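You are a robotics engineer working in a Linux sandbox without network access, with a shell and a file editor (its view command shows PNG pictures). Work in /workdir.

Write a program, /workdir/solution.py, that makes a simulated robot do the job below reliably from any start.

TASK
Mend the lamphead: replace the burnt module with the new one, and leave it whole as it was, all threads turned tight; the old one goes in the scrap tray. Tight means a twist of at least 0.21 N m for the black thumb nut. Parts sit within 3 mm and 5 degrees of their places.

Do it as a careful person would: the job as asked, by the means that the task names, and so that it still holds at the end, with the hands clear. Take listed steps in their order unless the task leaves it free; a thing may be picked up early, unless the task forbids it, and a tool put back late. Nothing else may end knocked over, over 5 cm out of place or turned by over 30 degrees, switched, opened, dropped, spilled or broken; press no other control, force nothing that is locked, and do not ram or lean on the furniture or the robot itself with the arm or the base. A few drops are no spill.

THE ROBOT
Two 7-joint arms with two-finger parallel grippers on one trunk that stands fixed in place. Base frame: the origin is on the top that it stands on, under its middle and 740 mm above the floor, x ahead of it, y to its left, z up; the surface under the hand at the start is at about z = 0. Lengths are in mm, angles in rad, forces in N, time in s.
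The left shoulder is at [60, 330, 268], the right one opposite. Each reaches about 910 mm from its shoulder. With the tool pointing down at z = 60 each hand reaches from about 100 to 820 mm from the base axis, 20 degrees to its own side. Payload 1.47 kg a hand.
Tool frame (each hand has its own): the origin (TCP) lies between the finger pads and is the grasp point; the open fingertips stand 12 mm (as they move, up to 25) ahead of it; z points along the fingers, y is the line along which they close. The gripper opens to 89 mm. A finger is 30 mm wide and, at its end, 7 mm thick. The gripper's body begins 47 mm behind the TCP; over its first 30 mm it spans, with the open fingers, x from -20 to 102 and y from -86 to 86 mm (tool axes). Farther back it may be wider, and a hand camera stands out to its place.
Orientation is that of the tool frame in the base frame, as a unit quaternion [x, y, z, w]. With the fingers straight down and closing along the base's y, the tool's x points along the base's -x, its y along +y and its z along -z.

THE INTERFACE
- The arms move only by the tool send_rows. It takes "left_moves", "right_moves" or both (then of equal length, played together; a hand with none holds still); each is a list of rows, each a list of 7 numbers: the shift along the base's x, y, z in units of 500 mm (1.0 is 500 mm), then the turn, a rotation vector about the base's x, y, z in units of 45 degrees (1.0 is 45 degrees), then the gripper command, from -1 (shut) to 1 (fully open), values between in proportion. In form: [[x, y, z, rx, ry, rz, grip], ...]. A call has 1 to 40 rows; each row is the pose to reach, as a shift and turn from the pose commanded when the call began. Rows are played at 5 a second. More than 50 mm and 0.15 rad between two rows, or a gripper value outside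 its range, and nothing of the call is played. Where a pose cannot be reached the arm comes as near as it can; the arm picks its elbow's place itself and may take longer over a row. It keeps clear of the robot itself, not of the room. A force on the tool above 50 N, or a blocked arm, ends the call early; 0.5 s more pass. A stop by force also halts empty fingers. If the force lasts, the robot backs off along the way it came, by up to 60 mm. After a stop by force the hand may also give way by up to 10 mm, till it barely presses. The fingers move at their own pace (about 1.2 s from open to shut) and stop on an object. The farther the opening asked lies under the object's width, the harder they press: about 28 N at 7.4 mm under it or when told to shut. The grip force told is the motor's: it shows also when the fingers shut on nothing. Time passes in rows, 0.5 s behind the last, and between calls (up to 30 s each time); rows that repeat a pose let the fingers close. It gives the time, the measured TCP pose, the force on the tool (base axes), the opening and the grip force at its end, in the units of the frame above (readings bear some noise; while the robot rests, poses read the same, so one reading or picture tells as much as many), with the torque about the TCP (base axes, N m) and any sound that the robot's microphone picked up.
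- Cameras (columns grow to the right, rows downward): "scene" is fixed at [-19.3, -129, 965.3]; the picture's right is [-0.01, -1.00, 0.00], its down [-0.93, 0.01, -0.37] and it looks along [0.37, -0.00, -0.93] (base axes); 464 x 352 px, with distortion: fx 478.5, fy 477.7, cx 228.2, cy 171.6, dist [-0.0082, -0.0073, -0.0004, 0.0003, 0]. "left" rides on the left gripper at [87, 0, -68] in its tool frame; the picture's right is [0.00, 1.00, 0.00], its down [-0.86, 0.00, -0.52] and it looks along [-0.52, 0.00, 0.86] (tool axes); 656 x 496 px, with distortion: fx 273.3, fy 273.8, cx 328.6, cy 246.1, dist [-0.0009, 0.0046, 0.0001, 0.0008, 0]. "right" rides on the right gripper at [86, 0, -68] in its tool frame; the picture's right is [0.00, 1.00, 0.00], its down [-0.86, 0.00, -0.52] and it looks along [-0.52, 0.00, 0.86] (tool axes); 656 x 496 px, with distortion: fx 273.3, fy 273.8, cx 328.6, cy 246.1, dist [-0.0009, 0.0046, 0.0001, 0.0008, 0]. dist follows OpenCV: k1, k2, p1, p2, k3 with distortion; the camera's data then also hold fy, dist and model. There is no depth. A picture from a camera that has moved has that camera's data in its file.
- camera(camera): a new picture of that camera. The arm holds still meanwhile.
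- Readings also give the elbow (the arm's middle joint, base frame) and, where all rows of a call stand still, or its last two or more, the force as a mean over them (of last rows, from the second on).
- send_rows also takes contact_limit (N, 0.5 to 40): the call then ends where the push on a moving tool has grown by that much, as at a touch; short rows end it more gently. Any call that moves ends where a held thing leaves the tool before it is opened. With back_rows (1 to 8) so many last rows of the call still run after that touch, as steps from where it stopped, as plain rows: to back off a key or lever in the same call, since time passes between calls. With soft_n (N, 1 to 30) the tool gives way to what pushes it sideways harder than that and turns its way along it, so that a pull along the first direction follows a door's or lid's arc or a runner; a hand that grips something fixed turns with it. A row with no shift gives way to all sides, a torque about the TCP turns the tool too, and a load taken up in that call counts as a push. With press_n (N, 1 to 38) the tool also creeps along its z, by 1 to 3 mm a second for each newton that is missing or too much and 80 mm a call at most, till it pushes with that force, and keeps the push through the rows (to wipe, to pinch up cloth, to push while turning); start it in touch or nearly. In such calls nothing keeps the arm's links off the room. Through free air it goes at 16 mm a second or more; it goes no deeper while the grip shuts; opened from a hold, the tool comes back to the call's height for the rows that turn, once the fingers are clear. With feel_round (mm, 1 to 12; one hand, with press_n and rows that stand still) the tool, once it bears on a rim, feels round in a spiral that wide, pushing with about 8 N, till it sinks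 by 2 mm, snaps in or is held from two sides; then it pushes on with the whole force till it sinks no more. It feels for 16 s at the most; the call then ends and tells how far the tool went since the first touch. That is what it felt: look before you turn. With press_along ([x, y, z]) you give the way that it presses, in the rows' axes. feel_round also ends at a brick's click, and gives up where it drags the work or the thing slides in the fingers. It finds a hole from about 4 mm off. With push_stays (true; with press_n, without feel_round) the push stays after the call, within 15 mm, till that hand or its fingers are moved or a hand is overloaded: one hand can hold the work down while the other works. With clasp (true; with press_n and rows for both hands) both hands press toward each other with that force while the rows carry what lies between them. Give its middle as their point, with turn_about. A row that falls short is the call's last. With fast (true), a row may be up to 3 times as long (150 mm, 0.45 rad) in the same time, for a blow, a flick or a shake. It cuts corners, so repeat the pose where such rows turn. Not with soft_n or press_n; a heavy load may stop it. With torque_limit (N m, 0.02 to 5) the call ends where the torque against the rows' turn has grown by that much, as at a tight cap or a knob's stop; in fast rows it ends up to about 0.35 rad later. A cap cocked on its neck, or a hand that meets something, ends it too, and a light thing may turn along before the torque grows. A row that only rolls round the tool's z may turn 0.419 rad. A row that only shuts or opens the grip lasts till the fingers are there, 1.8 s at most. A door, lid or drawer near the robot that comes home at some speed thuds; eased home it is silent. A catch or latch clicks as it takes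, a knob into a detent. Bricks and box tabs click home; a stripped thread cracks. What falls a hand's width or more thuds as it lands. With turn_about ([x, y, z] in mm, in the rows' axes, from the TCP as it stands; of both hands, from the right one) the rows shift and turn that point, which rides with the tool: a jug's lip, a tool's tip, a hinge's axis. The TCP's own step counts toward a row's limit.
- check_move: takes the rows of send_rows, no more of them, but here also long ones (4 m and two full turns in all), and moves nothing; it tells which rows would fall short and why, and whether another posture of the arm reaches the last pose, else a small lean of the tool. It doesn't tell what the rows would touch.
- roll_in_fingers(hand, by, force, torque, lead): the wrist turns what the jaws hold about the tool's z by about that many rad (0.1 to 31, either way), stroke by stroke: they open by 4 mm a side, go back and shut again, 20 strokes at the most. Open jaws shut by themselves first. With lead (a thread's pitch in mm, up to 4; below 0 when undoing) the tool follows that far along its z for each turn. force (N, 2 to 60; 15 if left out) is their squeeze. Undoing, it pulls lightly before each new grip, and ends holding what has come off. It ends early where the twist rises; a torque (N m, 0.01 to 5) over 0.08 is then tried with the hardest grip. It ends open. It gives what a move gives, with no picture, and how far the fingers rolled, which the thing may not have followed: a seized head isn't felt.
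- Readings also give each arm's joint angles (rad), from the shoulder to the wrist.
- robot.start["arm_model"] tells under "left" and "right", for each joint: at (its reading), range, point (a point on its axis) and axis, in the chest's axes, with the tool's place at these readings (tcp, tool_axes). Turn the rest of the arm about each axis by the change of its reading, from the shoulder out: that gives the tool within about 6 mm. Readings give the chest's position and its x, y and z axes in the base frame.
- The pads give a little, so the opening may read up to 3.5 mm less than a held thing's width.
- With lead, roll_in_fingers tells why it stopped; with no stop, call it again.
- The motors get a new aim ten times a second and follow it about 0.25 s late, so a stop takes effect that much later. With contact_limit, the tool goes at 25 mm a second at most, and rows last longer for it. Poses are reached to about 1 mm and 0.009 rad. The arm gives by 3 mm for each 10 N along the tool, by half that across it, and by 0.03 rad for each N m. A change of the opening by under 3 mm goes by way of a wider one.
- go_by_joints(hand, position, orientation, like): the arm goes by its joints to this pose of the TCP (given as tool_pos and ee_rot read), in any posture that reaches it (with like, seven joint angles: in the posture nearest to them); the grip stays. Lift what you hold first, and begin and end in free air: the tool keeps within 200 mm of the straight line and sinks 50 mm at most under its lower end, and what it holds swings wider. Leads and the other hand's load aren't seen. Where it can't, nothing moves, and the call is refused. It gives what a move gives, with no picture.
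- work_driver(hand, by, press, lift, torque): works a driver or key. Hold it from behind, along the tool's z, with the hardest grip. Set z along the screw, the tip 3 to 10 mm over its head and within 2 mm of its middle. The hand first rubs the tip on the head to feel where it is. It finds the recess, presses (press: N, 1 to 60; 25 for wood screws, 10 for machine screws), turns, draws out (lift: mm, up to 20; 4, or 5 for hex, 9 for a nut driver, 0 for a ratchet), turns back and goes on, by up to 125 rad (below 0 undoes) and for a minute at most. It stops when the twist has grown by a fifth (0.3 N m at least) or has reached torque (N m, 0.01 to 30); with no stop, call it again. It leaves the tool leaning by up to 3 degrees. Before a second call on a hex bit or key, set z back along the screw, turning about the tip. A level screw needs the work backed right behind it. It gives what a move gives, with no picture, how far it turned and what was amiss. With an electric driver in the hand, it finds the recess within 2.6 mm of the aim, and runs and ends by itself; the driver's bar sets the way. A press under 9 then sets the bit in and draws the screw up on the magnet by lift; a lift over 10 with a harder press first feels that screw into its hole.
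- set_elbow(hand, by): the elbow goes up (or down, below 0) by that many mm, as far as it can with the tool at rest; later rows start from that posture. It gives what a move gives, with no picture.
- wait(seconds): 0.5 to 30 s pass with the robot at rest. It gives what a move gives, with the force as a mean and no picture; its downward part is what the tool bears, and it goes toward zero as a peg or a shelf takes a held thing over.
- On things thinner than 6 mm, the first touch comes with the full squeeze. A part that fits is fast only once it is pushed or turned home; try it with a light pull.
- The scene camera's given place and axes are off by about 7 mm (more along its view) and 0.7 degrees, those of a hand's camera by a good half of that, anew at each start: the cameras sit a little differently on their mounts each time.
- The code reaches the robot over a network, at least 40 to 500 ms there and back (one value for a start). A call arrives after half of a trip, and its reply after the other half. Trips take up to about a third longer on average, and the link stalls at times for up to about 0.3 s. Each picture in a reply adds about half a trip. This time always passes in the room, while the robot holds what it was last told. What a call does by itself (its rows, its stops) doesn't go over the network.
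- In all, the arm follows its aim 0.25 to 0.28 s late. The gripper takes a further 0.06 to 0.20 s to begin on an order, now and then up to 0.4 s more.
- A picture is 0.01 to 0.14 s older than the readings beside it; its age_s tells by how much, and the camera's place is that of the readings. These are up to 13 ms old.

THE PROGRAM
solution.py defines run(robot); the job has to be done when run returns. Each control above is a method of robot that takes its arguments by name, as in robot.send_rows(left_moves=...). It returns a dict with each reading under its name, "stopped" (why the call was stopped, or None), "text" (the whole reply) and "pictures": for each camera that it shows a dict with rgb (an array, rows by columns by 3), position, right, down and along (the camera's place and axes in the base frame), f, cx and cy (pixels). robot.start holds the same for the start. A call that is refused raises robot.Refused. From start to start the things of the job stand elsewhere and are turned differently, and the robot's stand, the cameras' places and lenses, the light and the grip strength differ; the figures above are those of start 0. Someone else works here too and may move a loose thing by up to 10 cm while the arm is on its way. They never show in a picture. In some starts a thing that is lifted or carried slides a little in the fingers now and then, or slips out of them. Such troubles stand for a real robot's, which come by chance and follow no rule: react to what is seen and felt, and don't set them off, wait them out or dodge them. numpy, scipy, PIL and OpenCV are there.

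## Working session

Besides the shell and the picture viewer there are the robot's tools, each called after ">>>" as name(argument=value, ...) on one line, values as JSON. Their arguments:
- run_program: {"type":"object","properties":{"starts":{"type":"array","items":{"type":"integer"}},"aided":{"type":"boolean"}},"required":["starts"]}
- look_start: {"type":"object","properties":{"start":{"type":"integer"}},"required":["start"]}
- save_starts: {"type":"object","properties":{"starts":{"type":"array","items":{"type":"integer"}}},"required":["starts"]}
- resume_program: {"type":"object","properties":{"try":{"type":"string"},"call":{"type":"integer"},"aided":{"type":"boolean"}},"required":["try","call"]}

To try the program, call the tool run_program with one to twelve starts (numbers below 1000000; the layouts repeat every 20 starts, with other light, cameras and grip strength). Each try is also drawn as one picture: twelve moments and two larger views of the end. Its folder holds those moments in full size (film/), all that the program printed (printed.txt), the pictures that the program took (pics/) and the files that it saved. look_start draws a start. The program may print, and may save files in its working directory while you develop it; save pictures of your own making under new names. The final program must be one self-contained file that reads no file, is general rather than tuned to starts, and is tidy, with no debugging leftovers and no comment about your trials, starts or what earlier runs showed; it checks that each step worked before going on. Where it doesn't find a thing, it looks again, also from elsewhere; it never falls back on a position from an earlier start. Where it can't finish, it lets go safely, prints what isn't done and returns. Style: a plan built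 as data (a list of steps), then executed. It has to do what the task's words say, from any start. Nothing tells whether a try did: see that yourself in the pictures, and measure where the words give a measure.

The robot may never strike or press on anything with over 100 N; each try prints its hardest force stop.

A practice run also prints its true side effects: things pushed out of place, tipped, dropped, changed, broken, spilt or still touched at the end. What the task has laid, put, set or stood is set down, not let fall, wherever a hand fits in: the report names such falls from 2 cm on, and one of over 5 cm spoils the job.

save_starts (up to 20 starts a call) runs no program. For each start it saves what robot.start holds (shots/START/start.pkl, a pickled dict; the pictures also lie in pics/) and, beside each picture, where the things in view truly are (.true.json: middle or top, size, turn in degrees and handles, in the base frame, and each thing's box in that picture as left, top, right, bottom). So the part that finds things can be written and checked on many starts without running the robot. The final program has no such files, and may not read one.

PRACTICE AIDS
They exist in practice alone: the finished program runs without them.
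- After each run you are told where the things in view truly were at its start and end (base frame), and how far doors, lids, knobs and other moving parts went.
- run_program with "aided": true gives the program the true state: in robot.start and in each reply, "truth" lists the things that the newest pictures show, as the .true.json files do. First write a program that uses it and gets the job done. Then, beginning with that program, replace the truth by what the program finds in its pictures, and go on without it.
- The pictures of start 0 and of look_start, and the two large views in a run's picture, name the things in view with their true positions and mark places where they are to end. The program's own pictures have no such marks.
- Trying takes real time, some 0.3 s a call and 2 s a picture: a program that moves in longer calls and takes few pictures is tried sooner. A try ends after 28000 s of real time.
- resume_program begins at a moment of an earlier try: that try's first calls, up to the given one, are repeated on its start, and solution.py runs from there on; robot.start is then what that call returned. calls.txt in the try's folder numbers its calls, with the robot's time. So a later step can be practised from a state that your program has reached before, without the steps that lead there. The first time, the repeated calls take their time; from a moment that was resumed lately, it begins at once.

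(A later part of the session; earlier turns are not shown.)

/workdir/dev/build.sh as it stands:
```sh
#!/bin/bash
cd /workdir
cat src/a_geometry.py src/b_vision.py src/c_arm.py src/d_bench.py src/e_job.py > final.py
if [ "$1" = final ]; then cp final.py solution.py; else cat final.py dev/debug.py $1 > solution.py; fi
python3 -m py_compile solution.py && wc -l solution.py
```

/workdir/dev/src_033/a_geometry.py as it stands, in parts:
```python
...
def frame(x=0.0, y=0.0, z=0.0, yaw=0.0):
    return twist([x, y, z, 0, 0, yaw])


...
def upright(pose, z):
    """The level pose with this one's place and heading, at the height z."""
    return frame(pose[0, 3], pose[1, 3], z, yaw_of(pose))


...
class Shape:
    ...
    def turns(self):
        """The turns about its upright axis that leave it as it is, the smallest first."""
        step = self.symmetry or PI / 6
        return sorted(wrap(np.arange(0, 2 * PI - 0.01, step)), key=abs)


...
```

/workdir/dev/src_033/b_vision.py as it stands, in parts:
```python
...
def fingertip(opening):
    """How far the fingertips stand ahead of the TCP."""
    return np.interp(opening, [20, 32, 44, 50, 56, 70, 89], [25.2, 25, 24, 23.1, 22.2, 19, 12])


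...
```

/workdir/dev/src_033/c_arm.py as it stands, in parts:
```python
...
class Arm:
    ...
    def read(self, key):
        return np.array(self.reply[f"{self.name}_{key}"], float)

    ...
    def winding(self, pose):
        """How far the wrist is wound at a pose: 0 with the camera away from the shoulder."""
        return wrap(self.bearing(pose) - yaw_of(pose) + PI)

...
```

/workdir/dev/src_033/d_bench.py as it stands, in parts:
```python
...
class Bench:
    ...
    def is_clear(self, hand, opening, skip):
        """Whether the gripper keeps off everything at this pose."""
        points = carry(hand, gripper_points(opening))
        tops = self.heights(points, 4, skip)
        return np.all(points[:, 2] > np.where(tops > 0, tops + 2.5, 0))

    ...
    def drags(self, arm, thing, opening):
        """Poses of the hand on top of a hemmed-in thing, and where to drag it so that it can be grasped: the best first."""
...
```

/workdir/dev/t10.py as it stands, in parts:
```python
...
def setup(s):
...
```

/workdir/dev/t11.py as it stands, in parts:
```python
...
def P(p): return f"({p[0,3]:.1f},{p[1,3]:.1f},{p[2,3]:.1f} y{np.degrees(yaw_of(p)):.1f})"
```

```bash
cd /workdir; cat src/b_vision.py
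```

```text
# ---------------------------------------------------------------- seeing

def camera_pose(picture):
    u, _, vt = np.linalg.svd(np.array([picture["right"], picture["down"], picture["along"]], float).T)
    pose = frame(*picture["position"])
    pose[:3, :3] = u @ vt
    return pose


def fingertip(opening):
    """How far the fingertips stand ahead of the TCP."""
    return np.interp(opening, [20, 32, 44, 50, 56, 70, 89], [25.2, 25, 24, 23.1, 22.2, 19, 12])


@dataclass
class Camera:
    """A hand's camera: its stated seat on the hand, that seat's error and the table's colour in it."""
    seat: np.ndarray
    error: np.ndarray = field(default_factory=lambda: np.eye(4))
    table: np.ndarray = None
    doubt: float = 3.0        # mm by which it may still be off

    def learn_table(self, views):
        ground = lattice(np.arange(120, 420, 6), np.arange(-600, 600, 6), 0).reshape(-1, 3)
        colours = np.concatenate([np.stack([view.sample(hue, ground) for hue in view.tones()[:2]], 1)
                                  [view.sample(view.clear, ground) > 0.99] for view in views])
        self.table = np.median(colours, 0)
        for _ in range(3):
            self.table = np.median(colours[abs(colours - self.table).max(1) < 0.06], 0)


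class View:
    """One picture of a hand's camera, with its geometry and its colour measures."""

    def __init__(self, camera, picture, hand, opening):
        self.camera, self.hand = camera, hand
        self.focal = np.array([picture["f"], picture.get("fy", picture["f"])])
        self.centre = np.array([picture["cx"], picture["cy"]])
        self.distortion = picture.get("dist", np.zeros(5))
        self.rgb = picture["rgb"]
        self.clear = self.past_gripper(opening)
        self.measures = {}

    @property
    def pose(self):
        return self.hand @ self.camera.seat @ self.camera.error

    def project(self, points):
        """Pixels of points; those far outside the field of view land far outside the picture."""
        local = carry(inv(self.pose), points)
        flat = np.clip(local[..., :2] / np.maximum(local[..., 2:], 1.0), -2.5, 2.5)
        x, y = flat[..., 0], flat[..., 1]
        k1, k2, p1, p2, k3 = self.distortion
        r2 = x * x + y * y
        gain = 1 + r2 * (k1 + r2 * (k2 + r2 * k3))
        bent = np.stack([x * gain + 2 * p1 * x * y + p2 * (r2 + 2 * x * x),
                         y * gain + p1 * (r2 + 2 * y * y) + 2 * p2 * x * y], -1)
        return bent * self.focal + self.centre

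    def sample(self, image, points):
        return pixels(image, self.project(points))

    def past_gripper(self, opening):
        """1 where the gripper does not hide the room."""
        mask = np.zeros(self.rgb.shape[:2], np.float32)
        mask[5:int(0.91 * len(mask)), 5:-5] = 1
        inner, tip = opening / 2, fingertip(opening) + 1.5
        finger = [(inner, -tip), (inner + 9, -tip), (inner, 22), (inner + 25, 22)]
        linkage = [(inner + 4, 17), (inner + 24, 17), (inner + 44, 50), (8, 62)]
        for side in (-1, 1):
            for section in (finger, linkage):
                corners = np.array([(x, side * y, z) for x in (-16, 16) for y, z in section])
                outline = np.rint(self.project(carry(self.hand, corners))).astype(np.int32)
                cv2.fillConvexPoly(mask, cv2.convexHull(outline), 0)
        return mask

    def tones(self):
        """Two hues and the brightness, all on a logarithmic scale."""
        red, green, blue = np.log(cv2.GaussianBlur(self.rgb.astype(np.float32), (0, 0), 1.0) + 6).transpose(2, 0, 1)
        return red - blue, red - 2 * green + blue, green

    def measure(self, name):
        """A picture that is near 0 on the bare table and near 1 on things of the named colour."""
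        if name not in self.measures:
            warm, tint, light = self.tones()
            cool, tint = self.camera.table[0] - warm, tint - self.camera.table[1]
            odd = np.hypot(cool, 0.7 * tint)
            plain = (odd < 0.05) & (self.clear > 0)
            level = np.median(light[plain] if plain.sum() > 500 else light)
            light = light - level
            red, green, blue = (self.rgb / np.exp(level)).transpose(2, 0, 1)
            warmth = np.exp(self.camera.table[0] / 2)
            table, smooth = (odd < 0.055) & (light > -0.8), cv2.GaussianBlur(tint, (0, 0), 1.2)
            recipes = {
                "table": lambda: table,
                "warm": lambda: table | (cool < -0.3),
                "yellow": lambda: -smooth / 0.2,
                "diodes": lambda: cv2.morphologyEx(np.clip(-smooth / 0.2, -0.3, 1.0), cv2.MORPH_CLOSE, np.ones((7, 7))),
                "scorched": lambda: np.clip(np.minimum(smooth / 0.1, 4 - smooth / 0.1), -0.3, 1.0),
                "purple": lambda: (blue - green + 0.15) / 0.75,
                "odd": lambda: np.minimum(odd / 0.18, 1.2),
                "red": lambda: np.minimum(-cool / 0.7, tint),
                "not red": lambda: 1 - tint,
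                "copper": lambda: np.clip(-cool / 0.4, -0.5, 1.2),
                "glass": lambda: np.clip(cool / 0.09, -0.5, 1.0),
                "metal": lambda: np.clip(cool / 0.32, -0.5, 1.0),
                "white": lambda: np.clip(np.minimum(light / 0.35, odd / 0.12), -0.3, 1.2),
                "hollow": lambda: -light / 1.2,
                "dark": lambda: 1.15 - (red - 0.5 * blue) / (warmth - 0.5 / warmth) * 1.3,
            }
            self.measures[name] = recipes[name]().astype(np.float32)
        return self.measures[name]


def pixels(image, places):
    return ndimage.map_coordinates(image, [places[..., 1], places[..., 0]], order=1, cval=0.0)


def overhead(view, name, points):
    """A colour measure at these points, from 0 to 1, and whether the view shows them."""
    places = view.project(points)
    return np.clip(2.5 * pixels(view.measure(name), places) - 0.75, 0, 1), pixels(view.clear, places) > 0.99


def best_match(picture, points, template, size, yaws):
    """The pose in an overhead picture that suits a template (x, y -> weights) best, and its score."""
    cell = points[1, 0, 0] - points[0, 0, 0]
    span = np.arange(-int(size / cell), int(size / cell) + 1) * cell
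    scores = []
    for yaw in yaws:
        local = carry(frame(yaw=-yaw), lattice(span, span, 0))
        weights = template(local[..., 0], local[..., 1]).astype(np.float32)
        response = cv2.filter2D(picture.astype(np.float32), -1, weights, borderType=cv2.BORDER_CONSTANT)
        place = np.unravel_index(response.argmax(), response.shape)
        scores.append((response[place], *points[place][:2], yaw))
    score, x, y, yaw = max(scores)
    return frame(x, y, 0, yaw), score


def search(views, shape, around, reach, screened=None):
    """The likeliest pose of a thing that lies level at the height of `around`, and a score up to 1.

    screened(eye, points) tells which points lie under or behind other things.
    """
    size = np.hypot(shape.length, shape.width) / 2 + 12
    cell = 2.0 if reach < 300 else 3.0
    span = np.arange(-reach - size, reach + size, cell)
    floor = around[2, 3]
    points = lattice(around[0, 3] + span, around[1, 3] + span, floor + shape.height * (0.6 if shape.walls else 1))
    total, core, weight = 0.003, 0.0, 0.01
    for view in views:
        value, seen = overhead(view, shape.tone, points)
        if screened:
            seen &= ~screened(view.pose[:3, 3], points)
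        sharpness = seen * (300 / norm(points - view.pose[:3, 3], axis=-1)) ** 2
        total, weight = total + value * sharpness, weight + sharpness
        if shape.core:
            core += overhead(view, shape.core, points)[0] * sharpness
    if shape.core:
        total *= ndimage.maximum_filter(np.minimum(2 * core / weight, 1), 2 * round(8 / cell) + 1)

    def template(x, y):
        inside = shape.solid(x, y)
        outside = (shape.depth(x, y) < 11) & ~ndimage.binary_dilation(inside, iterations=1 + shape.walls)
        return inside / inside.sum() - outside / outside.sum()

    step = 8 / size if shape.symmetry else PI
    yaws = yaw_of(around) + np.arange(-0.5, 0.5, step / (shape.symmetry or PI)) * shape.symmetry
    pose, score = best_match(total / weight, points, template, size, yaws)
    return raised(pose, floor), score


def edges(view, shape, pose, reach):
    """Look across the outline for its edges: model points, pixels found, their normals, points in view."""
    points, normals = shape.outline()
    if shape.walls:
        facing = ((carry(inv(pose), view.pose[:3, 3]) - points) * normals).sum(1) > 0
        points[facing, 2] = 0
    places = view.project(carry(pose, points))
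    along = view.project(carry(pose, points + 0.1 * np.cross((0, 0, 1), normals))) - places
    along /= norm(along, axis=1, keepdims=True) + 1e-9
    across = along[:, ::-1] * (1, -1)
    across *= np.sign(((view.project(carry(pose, points + 0.1 * normals)) - places) * across).sum(1))[:, None]
    offsets = np.arange(-reach - 2, reach + 2.1, 0.5)
    lines = places[:, None] + offsets[:, None] * across[:, None]
    profile = sum(pixels(view.measure(shape.tone), lines + k * along[:, None]) for k in (-1.5, 0, 1.5)) / 3
    fall = -2 * ndimage.gaussian_filter1d(profile, 1.6, axis=1, order=1, mode="nearest")
    peak = np.clip((fall * np.exp(-0.5 * (offsets / (1.3 * reach)) ** 2)).argmax(1), 1, len(offsets) - 2)
    before, top, after = (fall[np.arange(len(points)), peak + k] for k in (-1, 0, 1))
    offset = offsets[peak] + 0.5 * np.clip(0.5 * (before - after) / np.minimum(before - 2 * top + after, -1e-6), -1, 1)
    found = places + offset[:, None] * across
    visible = (pixels(view.clear, found - 2.5 * across) > 0.99) & (pixels(view.clear, places - 2.5 * across) > 0.99)
    if shape.tone in ("glass", "metal"):
        visible &= sum(pixels(view.measure("warm"), found + k * across) for k in (3, 4.5, 6)) > 1.5
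    good = visible & (top > 0.05) & (abs(offset) < reach)
    return points[good], found[good], across[good], visible.sum()


def refine(views, shape, pose, spread, reach=10, calibrate=False):
    """Fit a thing's outline to its edges; spread is how far each of its six freedoms is in doubt.

    With calibrate, the error of the camera's seat is fitted as well. Gives the pose and the share
    of the outline in view that lies on an edge.
    """
    camera, shape = views[0].camera, shape.mark or shape
    error = camera.error
    spread = np.r_[spread, 0.5, [3, 3, 3, 0.01, 0.01, 0.01] if calibrate else []]
    state = np.zeros(len(spread))

    def misfits(state):
        change = state * spread
        if calibrate:
            camera.error = error @ twist(change[7:])
        moved = pose @ twist(change[:6])
        return np.concatenate([((view.project(carry(moved, points)) - found) * across).sum(1) + change[6]
                               for view, (points, found, across, _) in zip(views, seen)])

    for width in (reach, 0.7 * reach, 0.4 * reach, 3, 3):
        seen = [edges(view, shape, pose @ twist((state * spread)[:6]), max(width, 3)) for view in views]
        scale = max(0.5, width / 5)
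        state = least_squares(lambda s: np.r_[np.arcsinh(misfits(s) / scale) * 0.7, s], state, method="lm").x
    support = (abs(misfits(state)) < 1.3).sum() / max(25, sum(count for *_, count in seen))
    return pose @ twist((state * spread)[:6]), support


def refine_level(views, shape, pose, reach=10, calibrate=False):
    """The same for a thing that lies level on a floor of known height."""
    doubt = 0.01 if calibrate else views[0].camera.doubt
    fitted, support = refine(views, shape, pose, (8, 8, doubt, 1e-5, 1e-5, 0.2 if shape.symmetry else 1e-5), reach, calibrate)
    return upright(fitted, pose[2, 3]), support


def lies_flat(pose):
    return abs(pose[2, 3]) < 2.5 and norm(lean_of(pose)) < 0.045


def refine_resting(views, shape, pose):
    """The same for a thing that may lean on something or lie on top of it."""
    tilt = 0.15 if shape.symmetry else 1e-5
    for reach in (20, 10):
        pose, support = refine(views, shape, pose, (10, 10, 12, tilt, tilt, 0.2 if shape.symmetry else 1e-5), reach)
    if -6 < pose[2, 3] < 2.5 + views[0].camera.doubt and norm(lean_of(pose)) * shape.length < 8:
        return refine_level(views, shape, upright(pose, 0))
    return pose, support


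def fit_nut(views, shape, around):
    """The pose at which a nut that lies like this has the outline and the bore that the views show, and the share that fits."""
    rims = carry(pitched(shape.tilt), np.array([disc(diameter, z).outline()[0] for diameter, z in NUT_RIMS]))
    rims[..., 2] -= rims[..., 2].min()
    ways, span = disc(1).outline()[1].T, np.arange(-32, 32, 0.4)
    plane = lattice(around[0, 3] + span, around[1, 3] + span, 12)
    extents, telling = [], np.repeat([True, shape.tilt != PI / 2], ways.shape[1])
    for view in views:
        dark, bluish = (view.sample(view.measure(name), plane) for name in ("dark", "metal"))
        blobs = ndimage.label((dark > 0.48) & (bluish > 0.35))[0]
        inner = blobs[(blobs > 0) & (norm(plane[..., :2] - around[:2, 3], axis=-1) < 12)]
        if not inner.size:
            return around, 0.0
        top = blobs == np.bincount(inner).argmax()
        blob = ndimage.binary_fill_holes(top | (dark > 0.6) & (ndimage.distance_transform_edt(~top) < 10))
        depth = ndimage.distance_transform_edt(blob)
        blue = ndimage.gaussian_filter(view.sample(view.rgb[..., 2].astype(float), plane), 5)
        bore = plane[ndimage.minimum_position(blue, depth >= min(14, depth.max()))]
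        extents.append(np.r_[(plane[blob] @ ways).max(0), bore @ ways])

    def misfits(state):
        points, modelled = carry(frame(*state[:2], 0, state[2]), rims), []
        for eye in (view.pose[:3, 3] for view in views):
            bore = min(points.mean(1), key=lambda middle: norm(middle - eye))
            modelled.append(np.r_[(cast(eye, points, 12) @ ways).max((0, 1)), cast(eye, bore, 12) @ ways])
        return np.subtract(modelled, extents)[:, telling].ravel()

    starts = [[*around[:2, 3], yaw_of(around) + turn] for turn in np.arange(6 if shape.symmetry else 1) * PI / 3]
    fit = min((least_squares(misfits, start, loss="cauchy", f_scale=0.7, x_scale=(1, 1, 0.1)) for start in starts),
              key=lambda fit: fit.cost)
    return frame(*fit.x[:2], 0, fit.x[2]), np.mean(1 / (1 + (fit.fun / 0.8) ** 2))


def facing_top(views, pose):
    """The pose of a module on its edge, turned so that x points out of its top and not out of its copper back."""
    vote = 0
    for view in views:
        eye = carry(inv(pose), view.pose[:3, 3])
        face = [(np.copysign(ON_EDGE.length / 2, eye[0]), y, z) for y in (-13, 0, 13) for z in (3, 16, 29)]
        vote += eye[0] / norm(eye) * (0.5 - np.median(view.sample(view.measure("copper"), carry(pose, np.array(face)))))
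    return pose if vote > 0 else pose @ frame(yaw=PI)


def find_leaflet(points, bare):
    """The leaflet's pose, from the straight foot and the two ends of what hides the table."""
    def template(x, y):
        half = LEAFLET.length / 2
        foot = (abs(x) < half) & (y > 0) & (y < 40)
        front = (abs(x) < half) & (y < 0) & (y > -20)
        ends = (abs(x) > half) & (abs(x) < half + 40) & (y > 0) & (y < 40)
        return foot / foot.sum() - 0.5 * front / front.sum() - 0.5 * ends / ends.sum()

    pose, score = best_match(~bare, points, template, LEAFLET.length / 2 + 50, np.radians(np.arange(-150, -29, 2)))
    return pose @ frame(y=LEAFLET.width / 2 - 8), score
```

```bash
cd /workdir; cat dev/t11.py; ls runs/033_start1 | grep -v pkl; sed -n 170,192p runs/033_start1/log.txt | cut -c1-260; echo; sed -n 150,168p runs/033_start9/log.txt | cut -c1-260
```

```text
import sys
__name__='x'
exec(open('/workdir/dev/t10.py').read())
exec("def lv"+open('/workdir/dev/vt.py').read().split("def lv")[1])
exec("def draw"+open('/workdir/dev/vt.py').read().split("def draw")[1].split("def lv")[0])
def P(p): return f"({p[0,3]:.1f},{p[1,3]:.1f},{p[2,3]:.1f} y{np.degrees(yaw_of(p)):.1f})"
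calls.txt
film
film.png
log.txt
pics
printed.txt
solution.py
[708] move right (249.3,-155.7,170.0 y-75.4 l0.0,0.0) -> None  @(249.0,-154.6,169.9 y-75.6 l-0.1,0.2) op88.7 F[0.7, -0.7, 0.3] j[0.9, -0.7, -0.1, 2.8, -0.1, 1.0, -1.0]
[708] look right 25 (249.0,-154.6,169.9 y-75.6 l-0.1,0.2) lens plate[284.0, -142.0, 7.0]y-87.0t175
[708] search [view25] glass (231.6,-143.8,0.0 y-90.2 l0.0,0.0) 130 . -> [(282.3,-143.2,0.0 y-90.5 l0.0,0.0) 0.65] 
[708] search [view25] glass (231.6,-143.8,15.0 y-90.2 l0.0,0.0) 130 . -> [(282.3,-141.2,15.0 y-86.2 l0.0,0.0) 0.72] 
[708] search [view25] glass (231.6,-143.8,35.0 y-90.2 l0.0,0.0) 130 . -> [(284.3,-143.2,35.0 y-86.2 l0.0,0.0) 0.66] 
[708] search [view25] glass (231.6,-143.8,65.0 y-90.2 l0.0,0.0) 130 . -> [(300.3,-109.2,65.0 y-90.5 l0.0,0.0) 0.46] 
[708] search [view25] glass (231.6,-143.8,95.0 y-90.2 l0.0,0.0) 130 . -> [(296.3,-345.2,95.0 y-30.7 l0.0,0.0) 0.63] 
[713] move right (300.8,-158.0,150.0 y-42.2 l0.0,0.0) -> None  @(301.8,-158.4,148.5 y-42.3 l-0.0,0.1) op88.7 F[0.8, -0.1, 0.7] j[1.0, -0.5, -0.4, 2.7, -0.2, 0.9, -1.6]
[713] look right 26 (301.8,-158.4,148.5 y-42.3 l-0.0,0.1) lens plate[284.0, -142.0, 7.0]y-87.0t175 lamphead leaflet[406.0, -137.0, 133.0]y-86.0t0
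[719] move right (263.2,-157.3,155.9 y-139.7 l0.0,0.0) -> None  @(263.3,-156.0,156.0 y-139.3 l0.4,-0.2) op88.7 F[-0.4, 0.2, 0.0] j[0.6, -0.6, 0.1, 2.8, 0.0, 1.0, -0.0]
[719] look right 27 (263.3,-156.0,156.0 y-139.3 l0.4,-0.2) lens plate[284.0, -142.0, 7.0]y-87.0t175
[725] move right (268.7,-120.2,150.0 y122.9 l0.0,0.0) -> None  @(268.4,-121.6,151.6 y122.6 l-0.1,0.1) op88.7 F[0.3, 0.0, -0.7] j[0.3, -0.6, 0.5, 2.7, 0.3, 0.9, 1.5]
[725] look right 28 (268.4,-121.6,151.6 y122.6 l-0.1,0.1) lens plate[284.0, -142.0, 7.0]y-87.0t175
[725] search [view26 view27 view28] glass (282.3,-141.2,0.0 y-86.2 l0.0,0.0) 60 . -> [(283.0,-142.5,0.0 y-86.5 l0.0,0.0) 0.65] 
[725] search [view26 view27 view28] glass (282.3,-141.2,15.0 y-86.2 l0.0,0.0) 60 . -> [(277.0,-142.5,15.0 y-86.5 l0.0,0.0) 0.62] 
[725] search [view26 view27 view28] glass (282.3,-141.2,35.0 y-86.2 l0.0,0.0) 60 . -> [(293.0,-138.5,35.0 y-90.8 l0.0,0.0) 0.51] 
[725] search [view26 view27 view28] glass (282.3,-141.2,65.0 y-86.2 l0.0,0.0) 60 . -> [(305.0,-132.5,65.0 y-90.8 l0.0,0.0) 0.49] 
[725] search [view26 view27 view28] glass (282.3,-141.2,95.0 y-86.2 l0.0,0.0) 60 . -> [(315.0,-100.5,95.0 y-90.8 l0.0,0.0) 0.44] 
[725] refine [view26 view27 view28] glass (283.0,-142.5,0.0 y-86.5 l0.0,0.0) . 20 -> [(284.9,-142.0,3.1 y-86.4 l7.3,0.0) 1.00] 
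[725] refine [view26 view27 view28] glass (284.9,-142.0,3.1 y-86.4 l7.3,0.0) . 10 -> [(284.9,-142.0,3.2 y-86.4 l7.3,0.0) 1.00] 
[725] measure . lens plate [view26 view27 view28] (282.3,-141.2,15.0 y-86.2 l0.0,0.0) -> True (284.9,-142.0,3.2 y-86.4 l7.3,0.0)glass tilt0.0
[725] drag . lens plate right -> False 
[725] drag . lens plate left -> False 

[699] search [view24] glass (315.1,-230.4,65.0 y-91.8 l0.0,0.0) 130 . -> [(449.7,-253.7,65.0 y-87.8 l0.0,0.0) 0.64] 
[699] search [view24] glass (315.1,-230.4,95.0 y-91.8 l0.0,0.0) 130 . -> [(309.7,-195.7,95.0 y-87.8 l0.0,0.0) 0.59] 
[705] move right (426.8,-265.0,150.0 y-68.7 l0.0,0.0) -> None  @(425.8,-265.6,149.9 y-68.8 l-0.1,-0.5) op88.8 F[-0.4, 0.5, 0.4] j[0.6, -0.2, -0.4, 2.5, -0.2, 0.9, -1.6]
[705] look right 25 (425.8,-265.6,149.9 y-68.8 l-0.1,-0.5) lens plate[417.0, -239.0, 7.0]y-88.0t180
[714] move right (393.5,-247.7,150.0 y-166.1 l0.0,0.0) -> None  @(393.9,-246.7,150.0 y-166.0 l0.0,0.3) op88.8 F[-0.2, 0.0, 0.3] j[0.4, -0.3, -0.1, 2.6, -0.1, 0.9, 0.0]
[714] look right 26 (393.9,-246.7,150.0 y-166.0 l0.0,0.3) lens plate[417.0, -239.0, 7.0]y-88.0t180
[722] move right (414.9,-216.9,150.0 y96.5 l0.0,0.0) -> None  @(414.7,-217.9,149.7 y96.3 l-0.1,-0.2) op88.8 F[0.5, -0.3, -0.2] j[0.2, -0.2, 0.1, 2.5, 0.0, 0.8, 1.7]
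[722] look right 27 (414.7,-217.9,149.7 y96.3 l-0.1,-0.2) lens plate[417.0, -239.0, 7.0]y-88.0t180
[722] search [view25 view26 view27] glass (417.7,-241.7,0.0 y-87.8 l0.0,0.0) 60 . -> [(416.4,-239.1,0.0 y-88.2 l0.0,0.0) 0.85] 
[722] search [view25 view26 view27] glass (417.7,-241.7,15.0 y-87.8 l0.0,0.0) 60 . -> [(416.4,-239.1,15.0 y-88.2 l0.0,0.0) 0.85] 
[722] search [view25 view26 view27] glass (417.7,-241.7,35.0 y-87.8 l0.0,0.0) 60 . -> [(420.4,-235.1,35.0 y-92.4 l0.0,0.0) 0.57] 
[722] search [view25 view26 view27] glass (417.7,-241.7,65.0 y-87.8 l0.0,0.0) 60 . -> [(356.4,-209.1,65.0 y-92.4 l0.0,0.0) 0.53] 
[722] search [view25 view26 view27] glass (417.7,-241.7,95.0 y-87.8 l0.0,0.0) 60 . -> [(460.4,-233.1,95.0 y-83.9 l0.0,0.0) 0.48] 
[722] refine [view25 view26 view27] glass (416.4,-239.1,0.0 y-88.2 l0.0,0.0) . 20 -> [(416.8,-238.7,3.0 y-88.4 l0.0,0.5) 0.99] 
[722] refine [view25 view26 view27] glass (416.8,-238.7,3.0 y-88.4 l0.0,0.5) . 10 -> [(416.8,-238.7,3.0 y-88.4 l0.0,0.5) 0.99] 
[722] measure . lens plate [view25 view26 view27] (417.7,-241.7,0.0 y-87.8 l0.0,0.0) -> True (416.8,-238.7,3.0 y-88.4 l0.0,0.5)glass tilt0.0
[722] drag . lens plate right -> False 
[722] drag . lens plate left -> False 
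[722] !!!!! take the lens plate off neither hand can get at the lens plate
```

```bash
cd /workdir; cat dev/t10.py; cat dev/vt.py | head -60
```

```text
import pickle,sys,time,json,glob
exec(open('/workdir/final.py').read())
B=pickle.load(open('/workdir/dev/bare.pkl','rb'))
class R:
    class Refused(Exception): pass
    def __init__(s,start): s.start=start
class FA(Arm):
    def can_follow(s,p): return True
    def go(s,*w,**k):
        s.p=w[-1]; s.path+= [x for x in w] if s.load else []
        if s.load: s.load.pose=s.p@s.hold
    pose=property(lambda s:s.p)
    opening=56
    elbow_sags=False
    def read(s,k): return np.r_[np.zeros(6),-s.side*s.winding(s.p)]
def setup(s):
    bare,lf,sc=B[s]
    st=pickle.load(open(f'/workdir/shots/{s}/start.pkl','rb'))
    T=json.load(open(glob.glob(f'/workdir/shots/{s}/pics/*scene.true.json')[0]));T=T if isinstance(T,list) else T['things']
    j=Job(R(st));b=j.bench
    for a in j.arms: a.__class__=FA;a.p=a.parking;a.path=[]
    g=lambda n,f=lambda t:True:[frame(*t['centre'][:2],0,np.radians(t['yaw'])) for t in T if n in t['name'] and f(t)][0]
    b.set_lamp(frame(*g('hood')[:2,3],0,-PI/2));j.things['scrap tray'].pose=g('tray');j.things['new module'].pose=g('module',lambda t:t['centre'][2]<20)
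    back = GROUND[bare.mean(1) > 0.2, 0, 0].max(initial=600)
    b.fixtures=[(frame(back+500),WALL),(lf,LEAFLET)];b.bare=bare|(b.heights(GROUND,30)>0)
    j.main,j.helper=sorted(j.arms,key=lambda a:apart(a.shoulder,b.lamp)+0.1*apart(a.shoulder,j.things['new module'].pose))
    return j,b,j.main
if __name__=='__main__':
  ims=[]
  for s in B:
    j,b,a=setup(s)
    paths=[];t0=time.time();j.choose_rest()
    for n in ('first nut','second nut','hood','lens plate','reflector'):
        t=j.things[n];sh=t.shape
        h=a.handy([t.pose@frame(z=sh.grip-UNDERCUT*sh.is_plate,yaw=k) for k in sh.turns()])[0]
        a.p=h;a.take_up(t);a.go(raised(h,112-t.pose[2,3]));a.path=[]
        if sh is NUT:
            hands = a.handy([b.rest_for(t) @ frame(yaw=turn) @ inv(a.hold) for turn in NUT.turns()])
            hands = [hand for hand in hands if b.is_clear(hand, NUT.width + 24, [t])][:4]
        else: hands=b.spots(a,a)
        sp=j.reach(a,hands,'x',20)@a.hold
        paths.append([p@a.hold for p in a.path]);t.pose=sp;t.place='table';a.load=None
    H=b.heights(GROUND,0);im=np.full(H.shape+(3,),230,np.uint8);im[~b.bare|(off_robot(GROUND)<0)]=80;im[H>0]=(160,120,60);im[H>28]=(60,60,160)
    im=cv2.resize(im,None,fx=2,fy=2,interpolation=0)
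    for P in paths:
        for p in P: cv2.circle(im,(int((p[1,3]+800)/2.5),int(p[0,3]/2.5)),1,(0,160,0) if p[2,3]<45 else (0,0,0) if p[2,3]<130 else (255,0,255),-1)
    im=np.ascontiguousarray(im[:270,30:560][::-1,::-1]);cv2.putText(im,f"{s} {a.name} {time.time()-t0:.0f}s",(3,20),0,0.6,(0,160,0),2)
    ims.append(cv2.copyMakeBorder(im,1,1,1,1,0,value=(0,255,255)))
  cv2.imwrite('/workdir/dev/m.png',np.vstack([np.hstack(ims[i:i+3]) for i in range(0,12,3)]))
import sys,pickle,time
exec(open('/workdir/src/a_geometry.py').read()+open('/workdir/src/b_vision.py').read())
def handpose(r,n):
    p=frame(*r[n+'_tool_pos']);p[:3,:3]=Rotation.from_quat(r[n+'_ee_rot']).as_matrix()*[-1,1,-1];return p
def cams(s):
    d=pickle.load(open(f'/workdir/shots/{s}/start.pkl','rb'))
    return {n:Camera(inv(handpose(d,n))@camera_pose(d['pictures'][n])) for n in ('left','right')}
def mk(o,C):
    if isinstance(o,str): o=pickle.load(open(o,'rb'))
    n=list(o['pictures'])[0];v=View(C[n],o['pictures'][n],camera_pose(o['pictures'][n])@inv(C[n].seat),o.get('reading',{n+'_opening':89})[n+'_opening']);v.o=o;v.n=n;return v
def survey(s,run='013'):
    C=cams(s);V=[mk(o,C) for o in pickle.load(open(f'/workdir/runs/{run}_start{s}/survey.pkl','rb')) if o['cam']!='scene']
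    for n in C: C[n].learn_table([v for v in V if v.n==n])
    return C,V
def tr(views,name,low=None):
    T=[t for v in views for t in v.o['truth'] if t['name']==name and (low is None or (t['centre'][2]<20)==low)]
    return [frame(*t['centre'][:2],t['foot_top_z'][0],np.radians(t['yaw'])) for t in T]
def err(p,t,sym=PI):
    g=gap(t,p);return f"{g[0]:.2f} {g[1]:.2f} {g[2]:.2f} yaw {np.degrees(wrap(yaw_of(p)-yaw_of(t),sym or 1e-9)):.2f}"
def draw(v,shape=None,pose=None,mask=True):
    im=v.rgb.astype(np.uint8)[:,:,::-1].copy()
    if mask: im[cv2.morphologyEx(v.clear,cv2.MORPH_GRADIENT,np.ones((2,2)))>0]=(0,255,255)
    if shape is not None:
        P,f,a,c=edges(v,shape,pose,3)
        for q in v.project(carry(pose,shape.outline()[0])): cv2.circle(im,tuple(int(k) for k in q.round()),0,(0,0,255))
        for q in f: cv2.circle(im,tuple(int(k) for k in q.round()),1,(0,255,0))
    return im
def mont(ims,cols,sc=1,out='/workdir/dev/m.png'):
    ims=[cv2.resize(i,None,fx=sc,fy=sc,interpolation=cv2.INTER_AREA) for i in ims]
    while len(ims)%cols: ims.append(ims[0]*0)
    cv2.imwrite(out,np.vstack([np.hstack(ims[i:i+cols]) for i in range(0,len(ims),cols)]))
def lv(run,n):
    d=pickle.load(open(f'/workdir/runs/{run}/v{n:03d}.pkl','rb'))
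    p=dict(d['picture']);p['rgb']=cv2.imdecode(p['rgb'],1)
    c=Camera(**d['camera']);v=View(c,p,d['hand'] if 'hand' in d else camera_pose(p)@inv(c.seat),d['opening']);v.d=d;v.n=n;return v
def crop(im,v,point,half=90,sc=3):
    c=v.project(np.array(point,float)).round().astype(int)
    im=cv2.copyMakeBorder(im,half,half,half,half,cv2.BORDER_CONSTANT)
    return cv2.resize(im[c[1]:c[1]+2*half,c[0]:c[0]+2*half],None,fx=sc,fy=sc,interpolation=cv2.INTER_CUBIC)
def grey(v,name): return cv2.cvtColor((np.clip(v.measure(name)*0.7+0.2,0,1)*255).astype(np.uint8),cv2.COLOR_GRAY2BGR)
```

View /workdir/runs/033_start9/film.png

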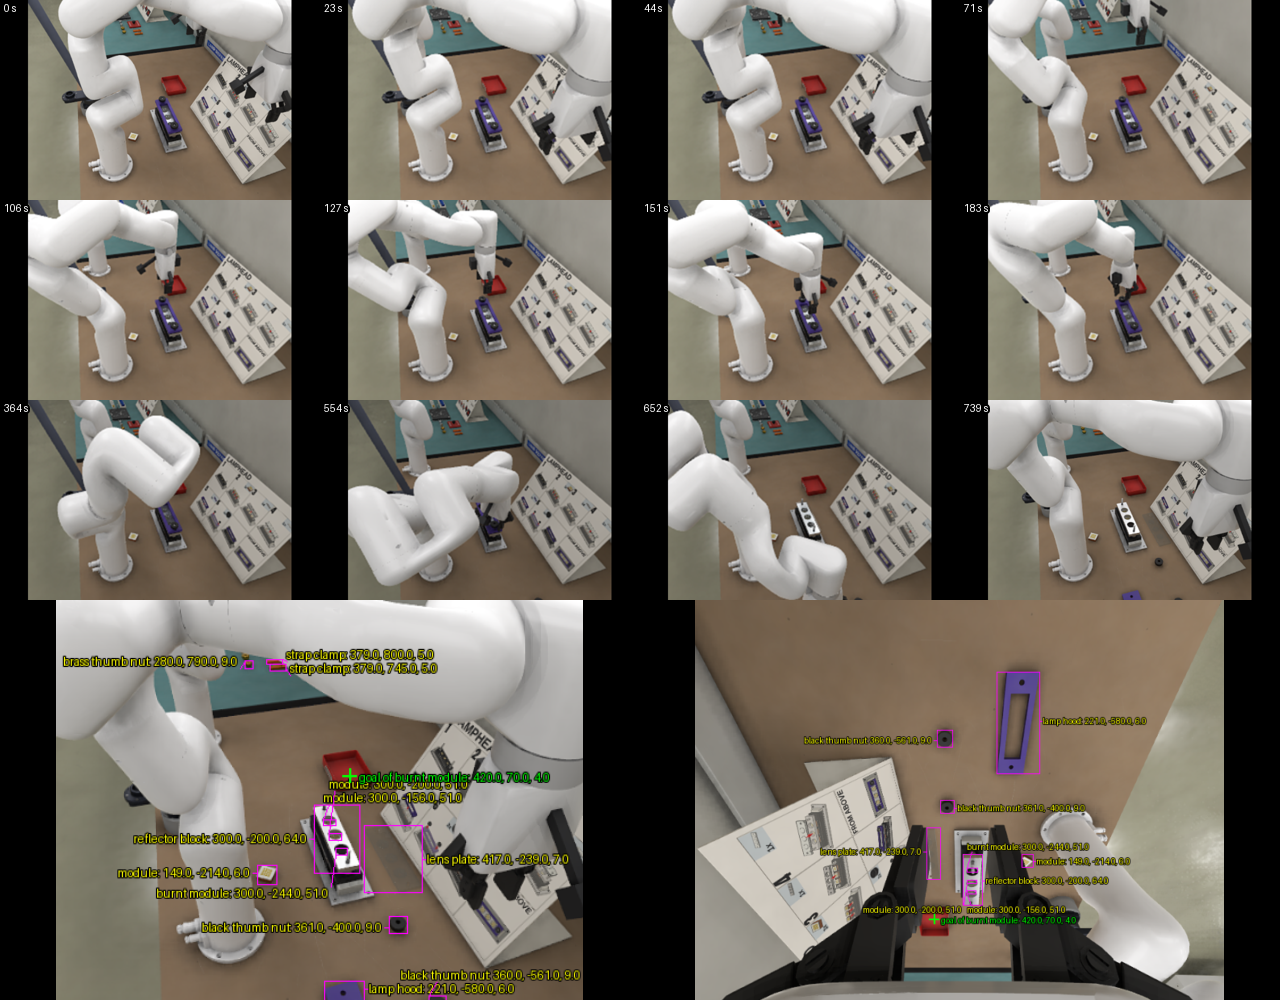

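```bash
cd /workdir; dev/build.sh; cat > dev/t24.py <<'E'
exec(open('/workdir/dev/t11.py').read())
def L(x,y,z,yaw): return frame(x,y,z,np.radians(yaw))
print(list(B))
for s,name,pose in ((9,'lens plate',L(417,-239,3,-88)),(1,'lens plate',L(285,-142,3,-86.4)),(4,'reflector',L(237,-258,5,-90)),(8,'hood',L(284,-163,8,-90))):
    if s not in B: print(s,'no map'); continue
    j,b,a=setup(s); t=b.things[name]; t.place='table'; t.pose=pose
    for n in ('first nut','second nut','hood'):
        if n!=name: b.things[n].place='lost'
    print(s,'lamp',P(b.lamp),'leaflet',P(b.fixtures[1][0]))
    for arm in j.arms:
        opening=34
        shape=t.shape; lying=upright(t.pose,0)
        height = (t.pose @ frame(z=shape.height))[2, 3] + fingertip(opening)
        hands = [lying @ frame(z=height, yaw=turn + PI / 2) @ frame(aside) for turn in shape.turns() for aside in (-10, 10)]
        print(arm.name,[(round(arm.winding(h),1),b.is_clear(h,opening,[t])) for h in hands])
        t0=time.time(); d=b.drags(arm,t,34*t.shape.is_plate)
        print(s,name,arm.name,len(d),[(P(h),sh[:2,3].round().tolist()) for h,sh in d[:2]],f'{time.time()-t0:.1f}s')
E
python3 dev/t24.py
```

```text
1759 solution.py
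[0, 1, 2, 3, 4, 5, 6, 7, 8, 9, 13, 14]
9 lamp (300.0,-200.0,0.0 y-90.0) leaflet (557.8,-308.2,0.0 y-86.0)
left [(np.float64(2.1), np.True_), (np.float64(2.1), np.True_), (np.float64(-1.0), np.False_), (np.float64(-1.1), np.False_)]
9 lens plate left 0 [] 0.1s
right [(np.float64(-2.9), np.True_), (np.float64(-2.9), np.True_), (np.float64(0.2), np.False_), (np.float64(0.2), np.False_)]
9 lens plate right 0 [] 0.1s
1 lamp (200.0,-50.0,0.0 y-90.0) leaflet (407.9,-136.6,0.0 y-88.0)
left [(np.float64(1.9), np.False_), (np.float64(2.0), np.False_), (np.float64(-1.2), np.False_), (np.float64(-1.2), np.False_)]
1 lens plate left 0 [] 0.1s
right [(np.float64(-2.5), np.False_), (np.float64(-2.5), np.False_), (np.float64(0.6), np.False_), (np.float64(0.7), np.False_)]
1 lens plate right 0 [] 0.1s
4 lamp (300.0,-200.0,0.0 y-90.0) leaflet (584.2,-282.0,0.0 y-106.0)
left [(np.float64(1.8), np.True_), (np.float64(1.9), np.True_), (np.float64(-1.3), np.False_), (np.float64(-1.3), np.False_)]
4 reflector left 6 [('(227.0,-258.0,41.8 y0.0)', [-34.0, -83.0]), ('(247.0,-258.0,41.8 y0.0)', [-34.0, -83.0])] 0.2s
right [(np.float64(-2.7), np.True_), (np.float64(-2.8), np.True_), (np.float64(0.4), np.False_), (np.float64(0.4), np.False_)]
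4 reflector right 4 [('(227.0,-258.0,41.8 y0.0)', [-34.0, -83.0]), ('(227.0,-258.0,41.8 y0.0)', [-64.0, -64.0])] 0.1s
8 lamp (200.0,-150.0,0.0 y-90.0) leaflet (528.0,-90.0,0.0 y-90.0)
left [(np.float64(2.0), np.True_), (np.float64(2.0), np.True_), (np.float64(-1.1), np.True_), (np.float64(-1.2), np.True_)]
8 hood left 0 [] 0.1s
right [(np.float64(-2.5), np.True_), (np.float64(-2.5), np.True_), (np.float64(0.6), np.True_), (np.float64(0.7), np.True_)]
8 hood right 0 [] 0.1s
```

```bash
cd /workdir; sed -n 215,252p runs/033_start4/log.txt | cut -c1-250; echo; sed -n 640,657p runs/033_start8/log.txt | cut -c1-250; grep -h -o -E "(lamp hood|lens plate|reflector block)\[[^]]*\]y[-0-9.]*t(1[0-9][0-9]|[5-9][0-9])" runs/*/log.txt | sed 's/\[.*t/ t/' | sort | uniq -c
```

```text
[828] search [view29 view30 view31] metal (234.4,-260.4,15.0 y-91.9 l0.0,0.0) 60 . -> [(241.8,-257.0,15.0 y-91.6 l0.0,0.0) 0.67] 
[828] search [view29 view30 view31] metal (234.4,-260.4,35.0 y-91.9 l0.0,0.0) 60 . -> [(245.8,-253.0,35.0 y-91.6 l0.0,0.0) 0.35] 
[828] search [view29 view30 view31] metal (234.4,-260.4,65.0 y-91.9 l0.0,0.0) 60 . -> [(91.8,-259.0,65.0 y-31.4 l0.0,0.0) 0.20] 
[828] search [view29 view30 view31] metal (234.4,-260.4,95.0 y-91.9 l0.0,0.0) 60 . -> [(113.8,-249.0,95.0 y-70.1 l0.0,0.0) 0.36] 
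[828] refine [view29 view30 view31] metal (233.8,-259.0,0.0 y-91.6 l0.0,0.0) . 20 -> [(237.9,-258.7,3.5 y-91.0 l12.2,-0.1) 1.00] 
[828] refine [view29 view30 view31] metal (237.9,-258.7,3.5 y-91.0 l12.2,-0.1) . 10 -> [(237.9,-258.7,3.5 y-91.0 l12.3,-0.1) 1.00] 
[828] measure . reflector [view29 view30 view31] (234.4,-260.4,0.0 y-91.9 l0.0,0.0) -> True (237.9,-258.7,3.5 y-91.0 l12.3,-0.1)metal tilt0.0
[847] move right (227.9,-258.5,60.1 y-1.0 l0.0,0.0) -> None  @(226.8,-258.1,59.8 y-1.3 l-0.2,0.1) op34.0 F[0.4, -1.1, -0.4] j[1.0, -1.1, -1.0, 3.2, -1.0, 1.1, -2.1]
[848] raise_elbow right -> None  @(227.3,-258.0,60.1 y-1.4 l-0.2,-0.0) op34.0 F[0.2, 0.5, 1.1] j[1.0, -1.1, -1.0, 3.2, -1.0, 1.1, -2.1]
[848]   no way right (164.3,-322.2,40.1 y-1.0 l0.0,0.0) 2 right hand would fall short: row 2 (row 2: joint 2, 4 at its end (1 is at the shoulder); short by 78.0 mm and 0.0 rad; no clear posture reaches the last pose from here)
[851] move right (227.9,-258.5,60.8 y-1.0 l0.0,0.0) -> None  @(228.4,-258.3,61.2 y-0.8 l-0.2,-0.0) op34.0 F[-1.2, 0.2, -0.6] j[1.0, -1.1, -1.0, 3.2, -1.0, 1.1, -2.1]
[852] raise_elbow right -> None  @(228.4,-258.3,61.2 y-0.8 l-0.2,-0.0) op34.0 F[0.1, 0.2, 0.2] j[1.0, -1.1, -1.0, 3.2, -1.0, 1.1, -2.1]
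[852]   no way right (193.5,-341.7,40.1 y-1.0 l0.0,0.0) 2 right hand would fall short: row 2 (row 2: joint 2, 4 at its end (1 is at the shoulder); short by 76.0 mm and 0.0 rad; no clear posture reaches the last pose from here; i
[855] move right (227.9,-258.5,60.8 y-1.0 l0.0,0.0) -> None  @(227.5,-258.8,60.1 y-1.3 l0.3,0.2) op34.0 F[-1.0, 0.2, -0.3] j[1.0, -1.1, -1.0, 3.2, -1.0, 1.1, -2.1]
[856] raise_elbow right -> None  @(227.4,-258.9,60.0 y-1.3 l0.3,0.2) op34.0 F[-0.6, -0.4, 0.0] j[1.0, -1.1, -1.0, 3.2, -1.0, 1.1, -2.1]
[856]   no way right (174.3,-387.9,40.1 y-1.0 l0.0,0.0) 2 right hand would fall short: row 2 (row 2: joint 2, 4 at its end (1 is at the shoulder); short by 126.0 mm and 0.0 rad; no clear posture reaches the last pose from here; 
[859] move right (227.9,-258.5,60.8 y-1.0 l0.0,0.0) -> None  @(228.4,-258.6,61.3 y-0.8 l-0.2,-0.0) op34.0 F[0.8, 0.0, 0.5] j[1.0, -1.1, -1.0, 3.2, -1.0, 1.1, -2.1]
[860] raise_elbow right -> None  @(228.2,-258.6,61.3 y-0.8 l-0.2,-0.0) op34.0 F[0.8, 0.1, -0.8] j[1.0, -1.1, -1.0, 3.2, -1.0, 1.1, -2.1]
[860]   no way right (227.9,-458.5,40.1 y-1.0 l0.0,0.0) 2 right hand would fall short: row 2 (row 2: the arm would meet the robot's body; short by 174.0 mm and 0.0 rad; another posture of the arm reaches the last pose)
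[860] drag . reflector right -> False 
[876] move right (330.0,-600.0,380.0 y90.0 l0.0,0.0) -> None  @(329.7,-599.6,380.1 y90.0 l0.0,-0.2) op34.0 F[0.1, -0.4, 0.6] j[-0.1, -0.4, -0.5, 1.9, -0.2, 1.6, 1.0]
[892] move left (227.9,-258.5,60.1 y-1.0 l0.0,0.0) -> None  @(228.8,-258.8,59.9 y-0.8 l-0.2,-0.0) op34.1 F[0.4, -0.1, -0.4] j[1.1, 0.7, 0.2, 1.6, -0.2, 0.9, -1.7]
[893] raise_elbow left -> None  @(228.7,-258.6,59.8 y-0.9 l-0.2,-0.0) op34.1 F[0.4, -0.5, 0.2] j[1.1, 0.7, 0.2, 1.6, -0.2, 0.9, -1.7]
[893]   no way left (164.3,-322.2,40.1 y-1.0 l0.0,0.0) 2 left hand would fall short: row 2 (row 2: the arm would meet the robot's body; short by 72.0 mm and 0.0 rad; no clear posture reaches the last pose from here)
[896] move left (247.9,-258.9,100.8 y-1.0 l0.0,0.0) -> None  @(247.8,-258.8,100.5 y-0.9 l0.1,0.1) op34.1 F[0.1, -0.1, 0.1] j[1.1, 0.6, 0.2, 1.5, -0.2, 1.0, -1.8]
[896]   no way left (184.3,-322.5,40.1 y-1.0 l0.0,0.0) 2 left hand would fall short: row 2 (row 2: the arm would meet the robot's body; short by 59.0 mm and 0.0 rad; no clear posture reaches the last pose from here)
[899] move left (227.9,-258.5,60.8 y-1.0 l0.0,0.0) -> None  @(227.0,-258.4,61.1 y-0.9 l0.2,0.1) op34.1 F[0.2, -0.2, 0.6] j[1.1, 0.7, 0.2, 1.6, -0.2, 0.9, -1.8]
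[900] raise_elbow left -> None  @(227.1,-258.6,61.5 y-0.9 l0.1,0.1) op34.1 F[0.0, 0.2, 0.0] j[1.1, 0.7, 0.2, 1.6, -0.2, 0.9, -1.8]
[900]   no way left (193.5,-341.7,40.1 y-1.0 l0.0,0.0) 2 left hand would fall short: row 2 (row 2: the arm would meet the robot's body; short by 70.0 mm and 0.0 rad; no clear posture reaches the last pose from here)
[903] move left (247.9,-258.9,100.8 y-1.0 l0.0,0.0) -> None  @(248.8,-259.6,99.8 y-1.4 l-0.1,-0.1) op34.1 F[0.7, 0.2, 0.4] j[1.1, 0.6, 0.2, 1.5, -0.2, 1.0, -1.8]
[903]   no way left (213.5,-342.0,40.1 y-1.0 l0.0,0.0) 2 left hand would fall short: row 2 (row 2: the arm would meet the robot's body; short by 55.0 mm and 0.0 rad; no clear posture reaches the last pose from here; it does wit
[906] move left (227.9,-258.5,60.8 y-1.0 l0.0,0.0) -> None  @(227.5,-258.0,60.6 y-1.0 l0.1,-0.1) op34.1 F[-0.1, 0.0, 0.1] j[1.1, 0.7, 0.2, 1.6, -0.2, 0.9, -1.7]
[908] raise_elbow left -> None  @(227.6,-258.1,60.6 y-1.0 l0.1,-0.1) op34.1 F[-0.1, 0.7, -0.2] j[1.1, 0.7, 0.2, 1.6, -0.2, 0.9, -1.7]
[908]   no way left (174.3,-387.9,40.1 y-1.0 l0.0,0.0) 2 left hand would fall short: row 2 (row 2: the arm would meet the robot's body; short by 121.0 mm and 0.0 rad; no clear posture reaches the last pose from here)
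[911] move left (247.9,-258.9,100.8 y-1.0 l0.0,0.0) -> None  @(248.0,-259.2,102.5 y-1.0 l0.1,-0.1) op34.1 F[-0.1, 0.7, 0.1] j[1.1, 0.6, 0.2, 1.5, -0.2, 1.0, -1.8]
[911]   no way left (194.3,-388.2,40.1 y-1.0 l0.0,0.0) 2 left hand would fall short: row 2 (row 2: the arm would meet the robot's body; short by 103.0 mm and 0.0 rad; no clear posture reaches the last pose from here)
[911] drag . reflector left -> False 
[911] !!!!! take the reflector off neither hand can get at the reflector

[1167] search [view84] purple (283.6,-160.3,15.0 y-90.7 l0.0,0.0) 130 . -> [(283.6,-156.3,15.0 y-94.8 l0.0,0.0) 0.72] 
[1167] search [view84] purple (283.6,-160.3,35.0 y-90.7 l0.0,0.0) 130 . -> [(283.6,-146.3,35.0 y-94.8 l0.0,0.0) 0.59] 
[1172] move right (302.9,-182.4,150.0 y-46.3 l0.0,0.0) -> None  @(303.0,-181.3,150.7 y-46.3 l-0.2,0.1) op88.9 F[0.6, -0.1, 0.1] j[0.9, -0.6, -0.4, 2.8, -0.2, 0.9, -1.6]
[1172] look right 85 (303.0,-181.3,150.7 y-46.3 l-0.2,0.1) module[302.0, -100.0, 6.0]y36.0t0 lamp hood[284.0, -163.0, 14.0]y-93.0t175
[1178] move right (265.4,-179.1,150.0 y-143.7 l0.0,0.0) -> None  @(265.2,-179.4,149.6 y-143.7 l0.0,0.0) op88.9 F[0.4, -0.2, 0.1] j[0.6, -0.7, 0.1, 2.9, 0.0, 1.0, -0.0]
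[1178] look right 86 (265.2,-179.4,149.6 y-143.7 l0.0,0.0) module[302.0, -100.0, 6.0]y36.0t0 lamp hood[284.0, -163.0, 14.0]y-93.0t175
[1183] move right (273.5,-142.4,150.0 y118.9 l0.0,0.0) -> None  @(273.2,-142.9,150.6 y118.9 l0.1,0.2) op88.9 F[0.4, 0.0, 0.0] j[0.3, -0.6, 0.5, 2.8, 0.3, 1.0, 1.5]
[1183] look right 87 (273.2,-142.9,150.6 y118.9 l0.1,0.2) module[302.0, -100.0, 6.0]y36.0t0 lamp hood[284.0, -163.0, 14.0]y-93.0t175
[1183] search [view85 view86 view87] purple (285.6,-164.3,0.0 y-90.7 l0.0,0.0) 60 . -> [(283.6,-162.3,0.0 y-90.6 l0.0,0.0) 0.74] 
[1183] search [view85 view86 view87] purple (285.6,-164.3,15.0 y-90.7 l0.0,0.0) 60 . -> [(285.6,-160.3,15.0 y-90.6 l0.0,0.0) 0.76] 
[1183] search [view85 view86 view87] purple (285.6,-164.3,35.0 y-90.7 l0.0,0.0) 60 . -> [(285.6,-162.3,35.0 y-90.6 l0.0,0.0) 0.48] 
[1183] search [view85 view86 view87] purple (285.6,-164.3,65.0 y-90.7 l0.0,0.0) 60 . -> [(369.6,-214.3,65.0 y-176.6 l0.0,0.0) 0.17] 
[1183] search [view85 view86 view87] purple (285.6,-164.3,95.0 y-90.7 l0.0,0.0) 60 . -> [(363.6,-126.3,95.0 y-4.7 l0.0,0.0) 0.14] 
[1183] refine [view85 view86 view87] purple (285.6,-160.3,15.0 y-90.6 l0.0,0.0) . 20 -> [(284.2,-162.0,8.2 y-92.9 l3.7,3.8) 0.95] 
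[1183] refine [view85 view86 view87] purple (284.2,-162.0,8.2 y-92.9 l3.7,3.8) . 10 -> [(284.2,-162.0,8.2 y-92.9 l3.7,3.8) 0.95] 
[1183] measure . hood [view85 view86 view87] (285.6,-164.3,0.0 y-90.7 l0.0,0.0) -> True (284.2,-162.0,8.2 y-92.9 l3.7,3.8)purple tilt0.0
[1183] drag . hood right -> False 
[1183] drag . hood left -> False 
      6 lamp hood t168
      4 lamp hood t175
      5 lamp hood t176
      1 lamp hood t177
      1 lamp hood t179
    129 lamp hood t180
     58 lens plate t170
     11 lens plate t172
      4 lens plate t173
      4 lens plate t175
      1 lens plate t178
      1 lens plate t179
     55 lens plate t180
     24 lens plate t90
      4 reflector block t169
      5 reflector block t172
      5 reflector block t174
      5 reflector block t175
      1 reflector block t178
      5 reflector block t179
    118 reflector block t180
```

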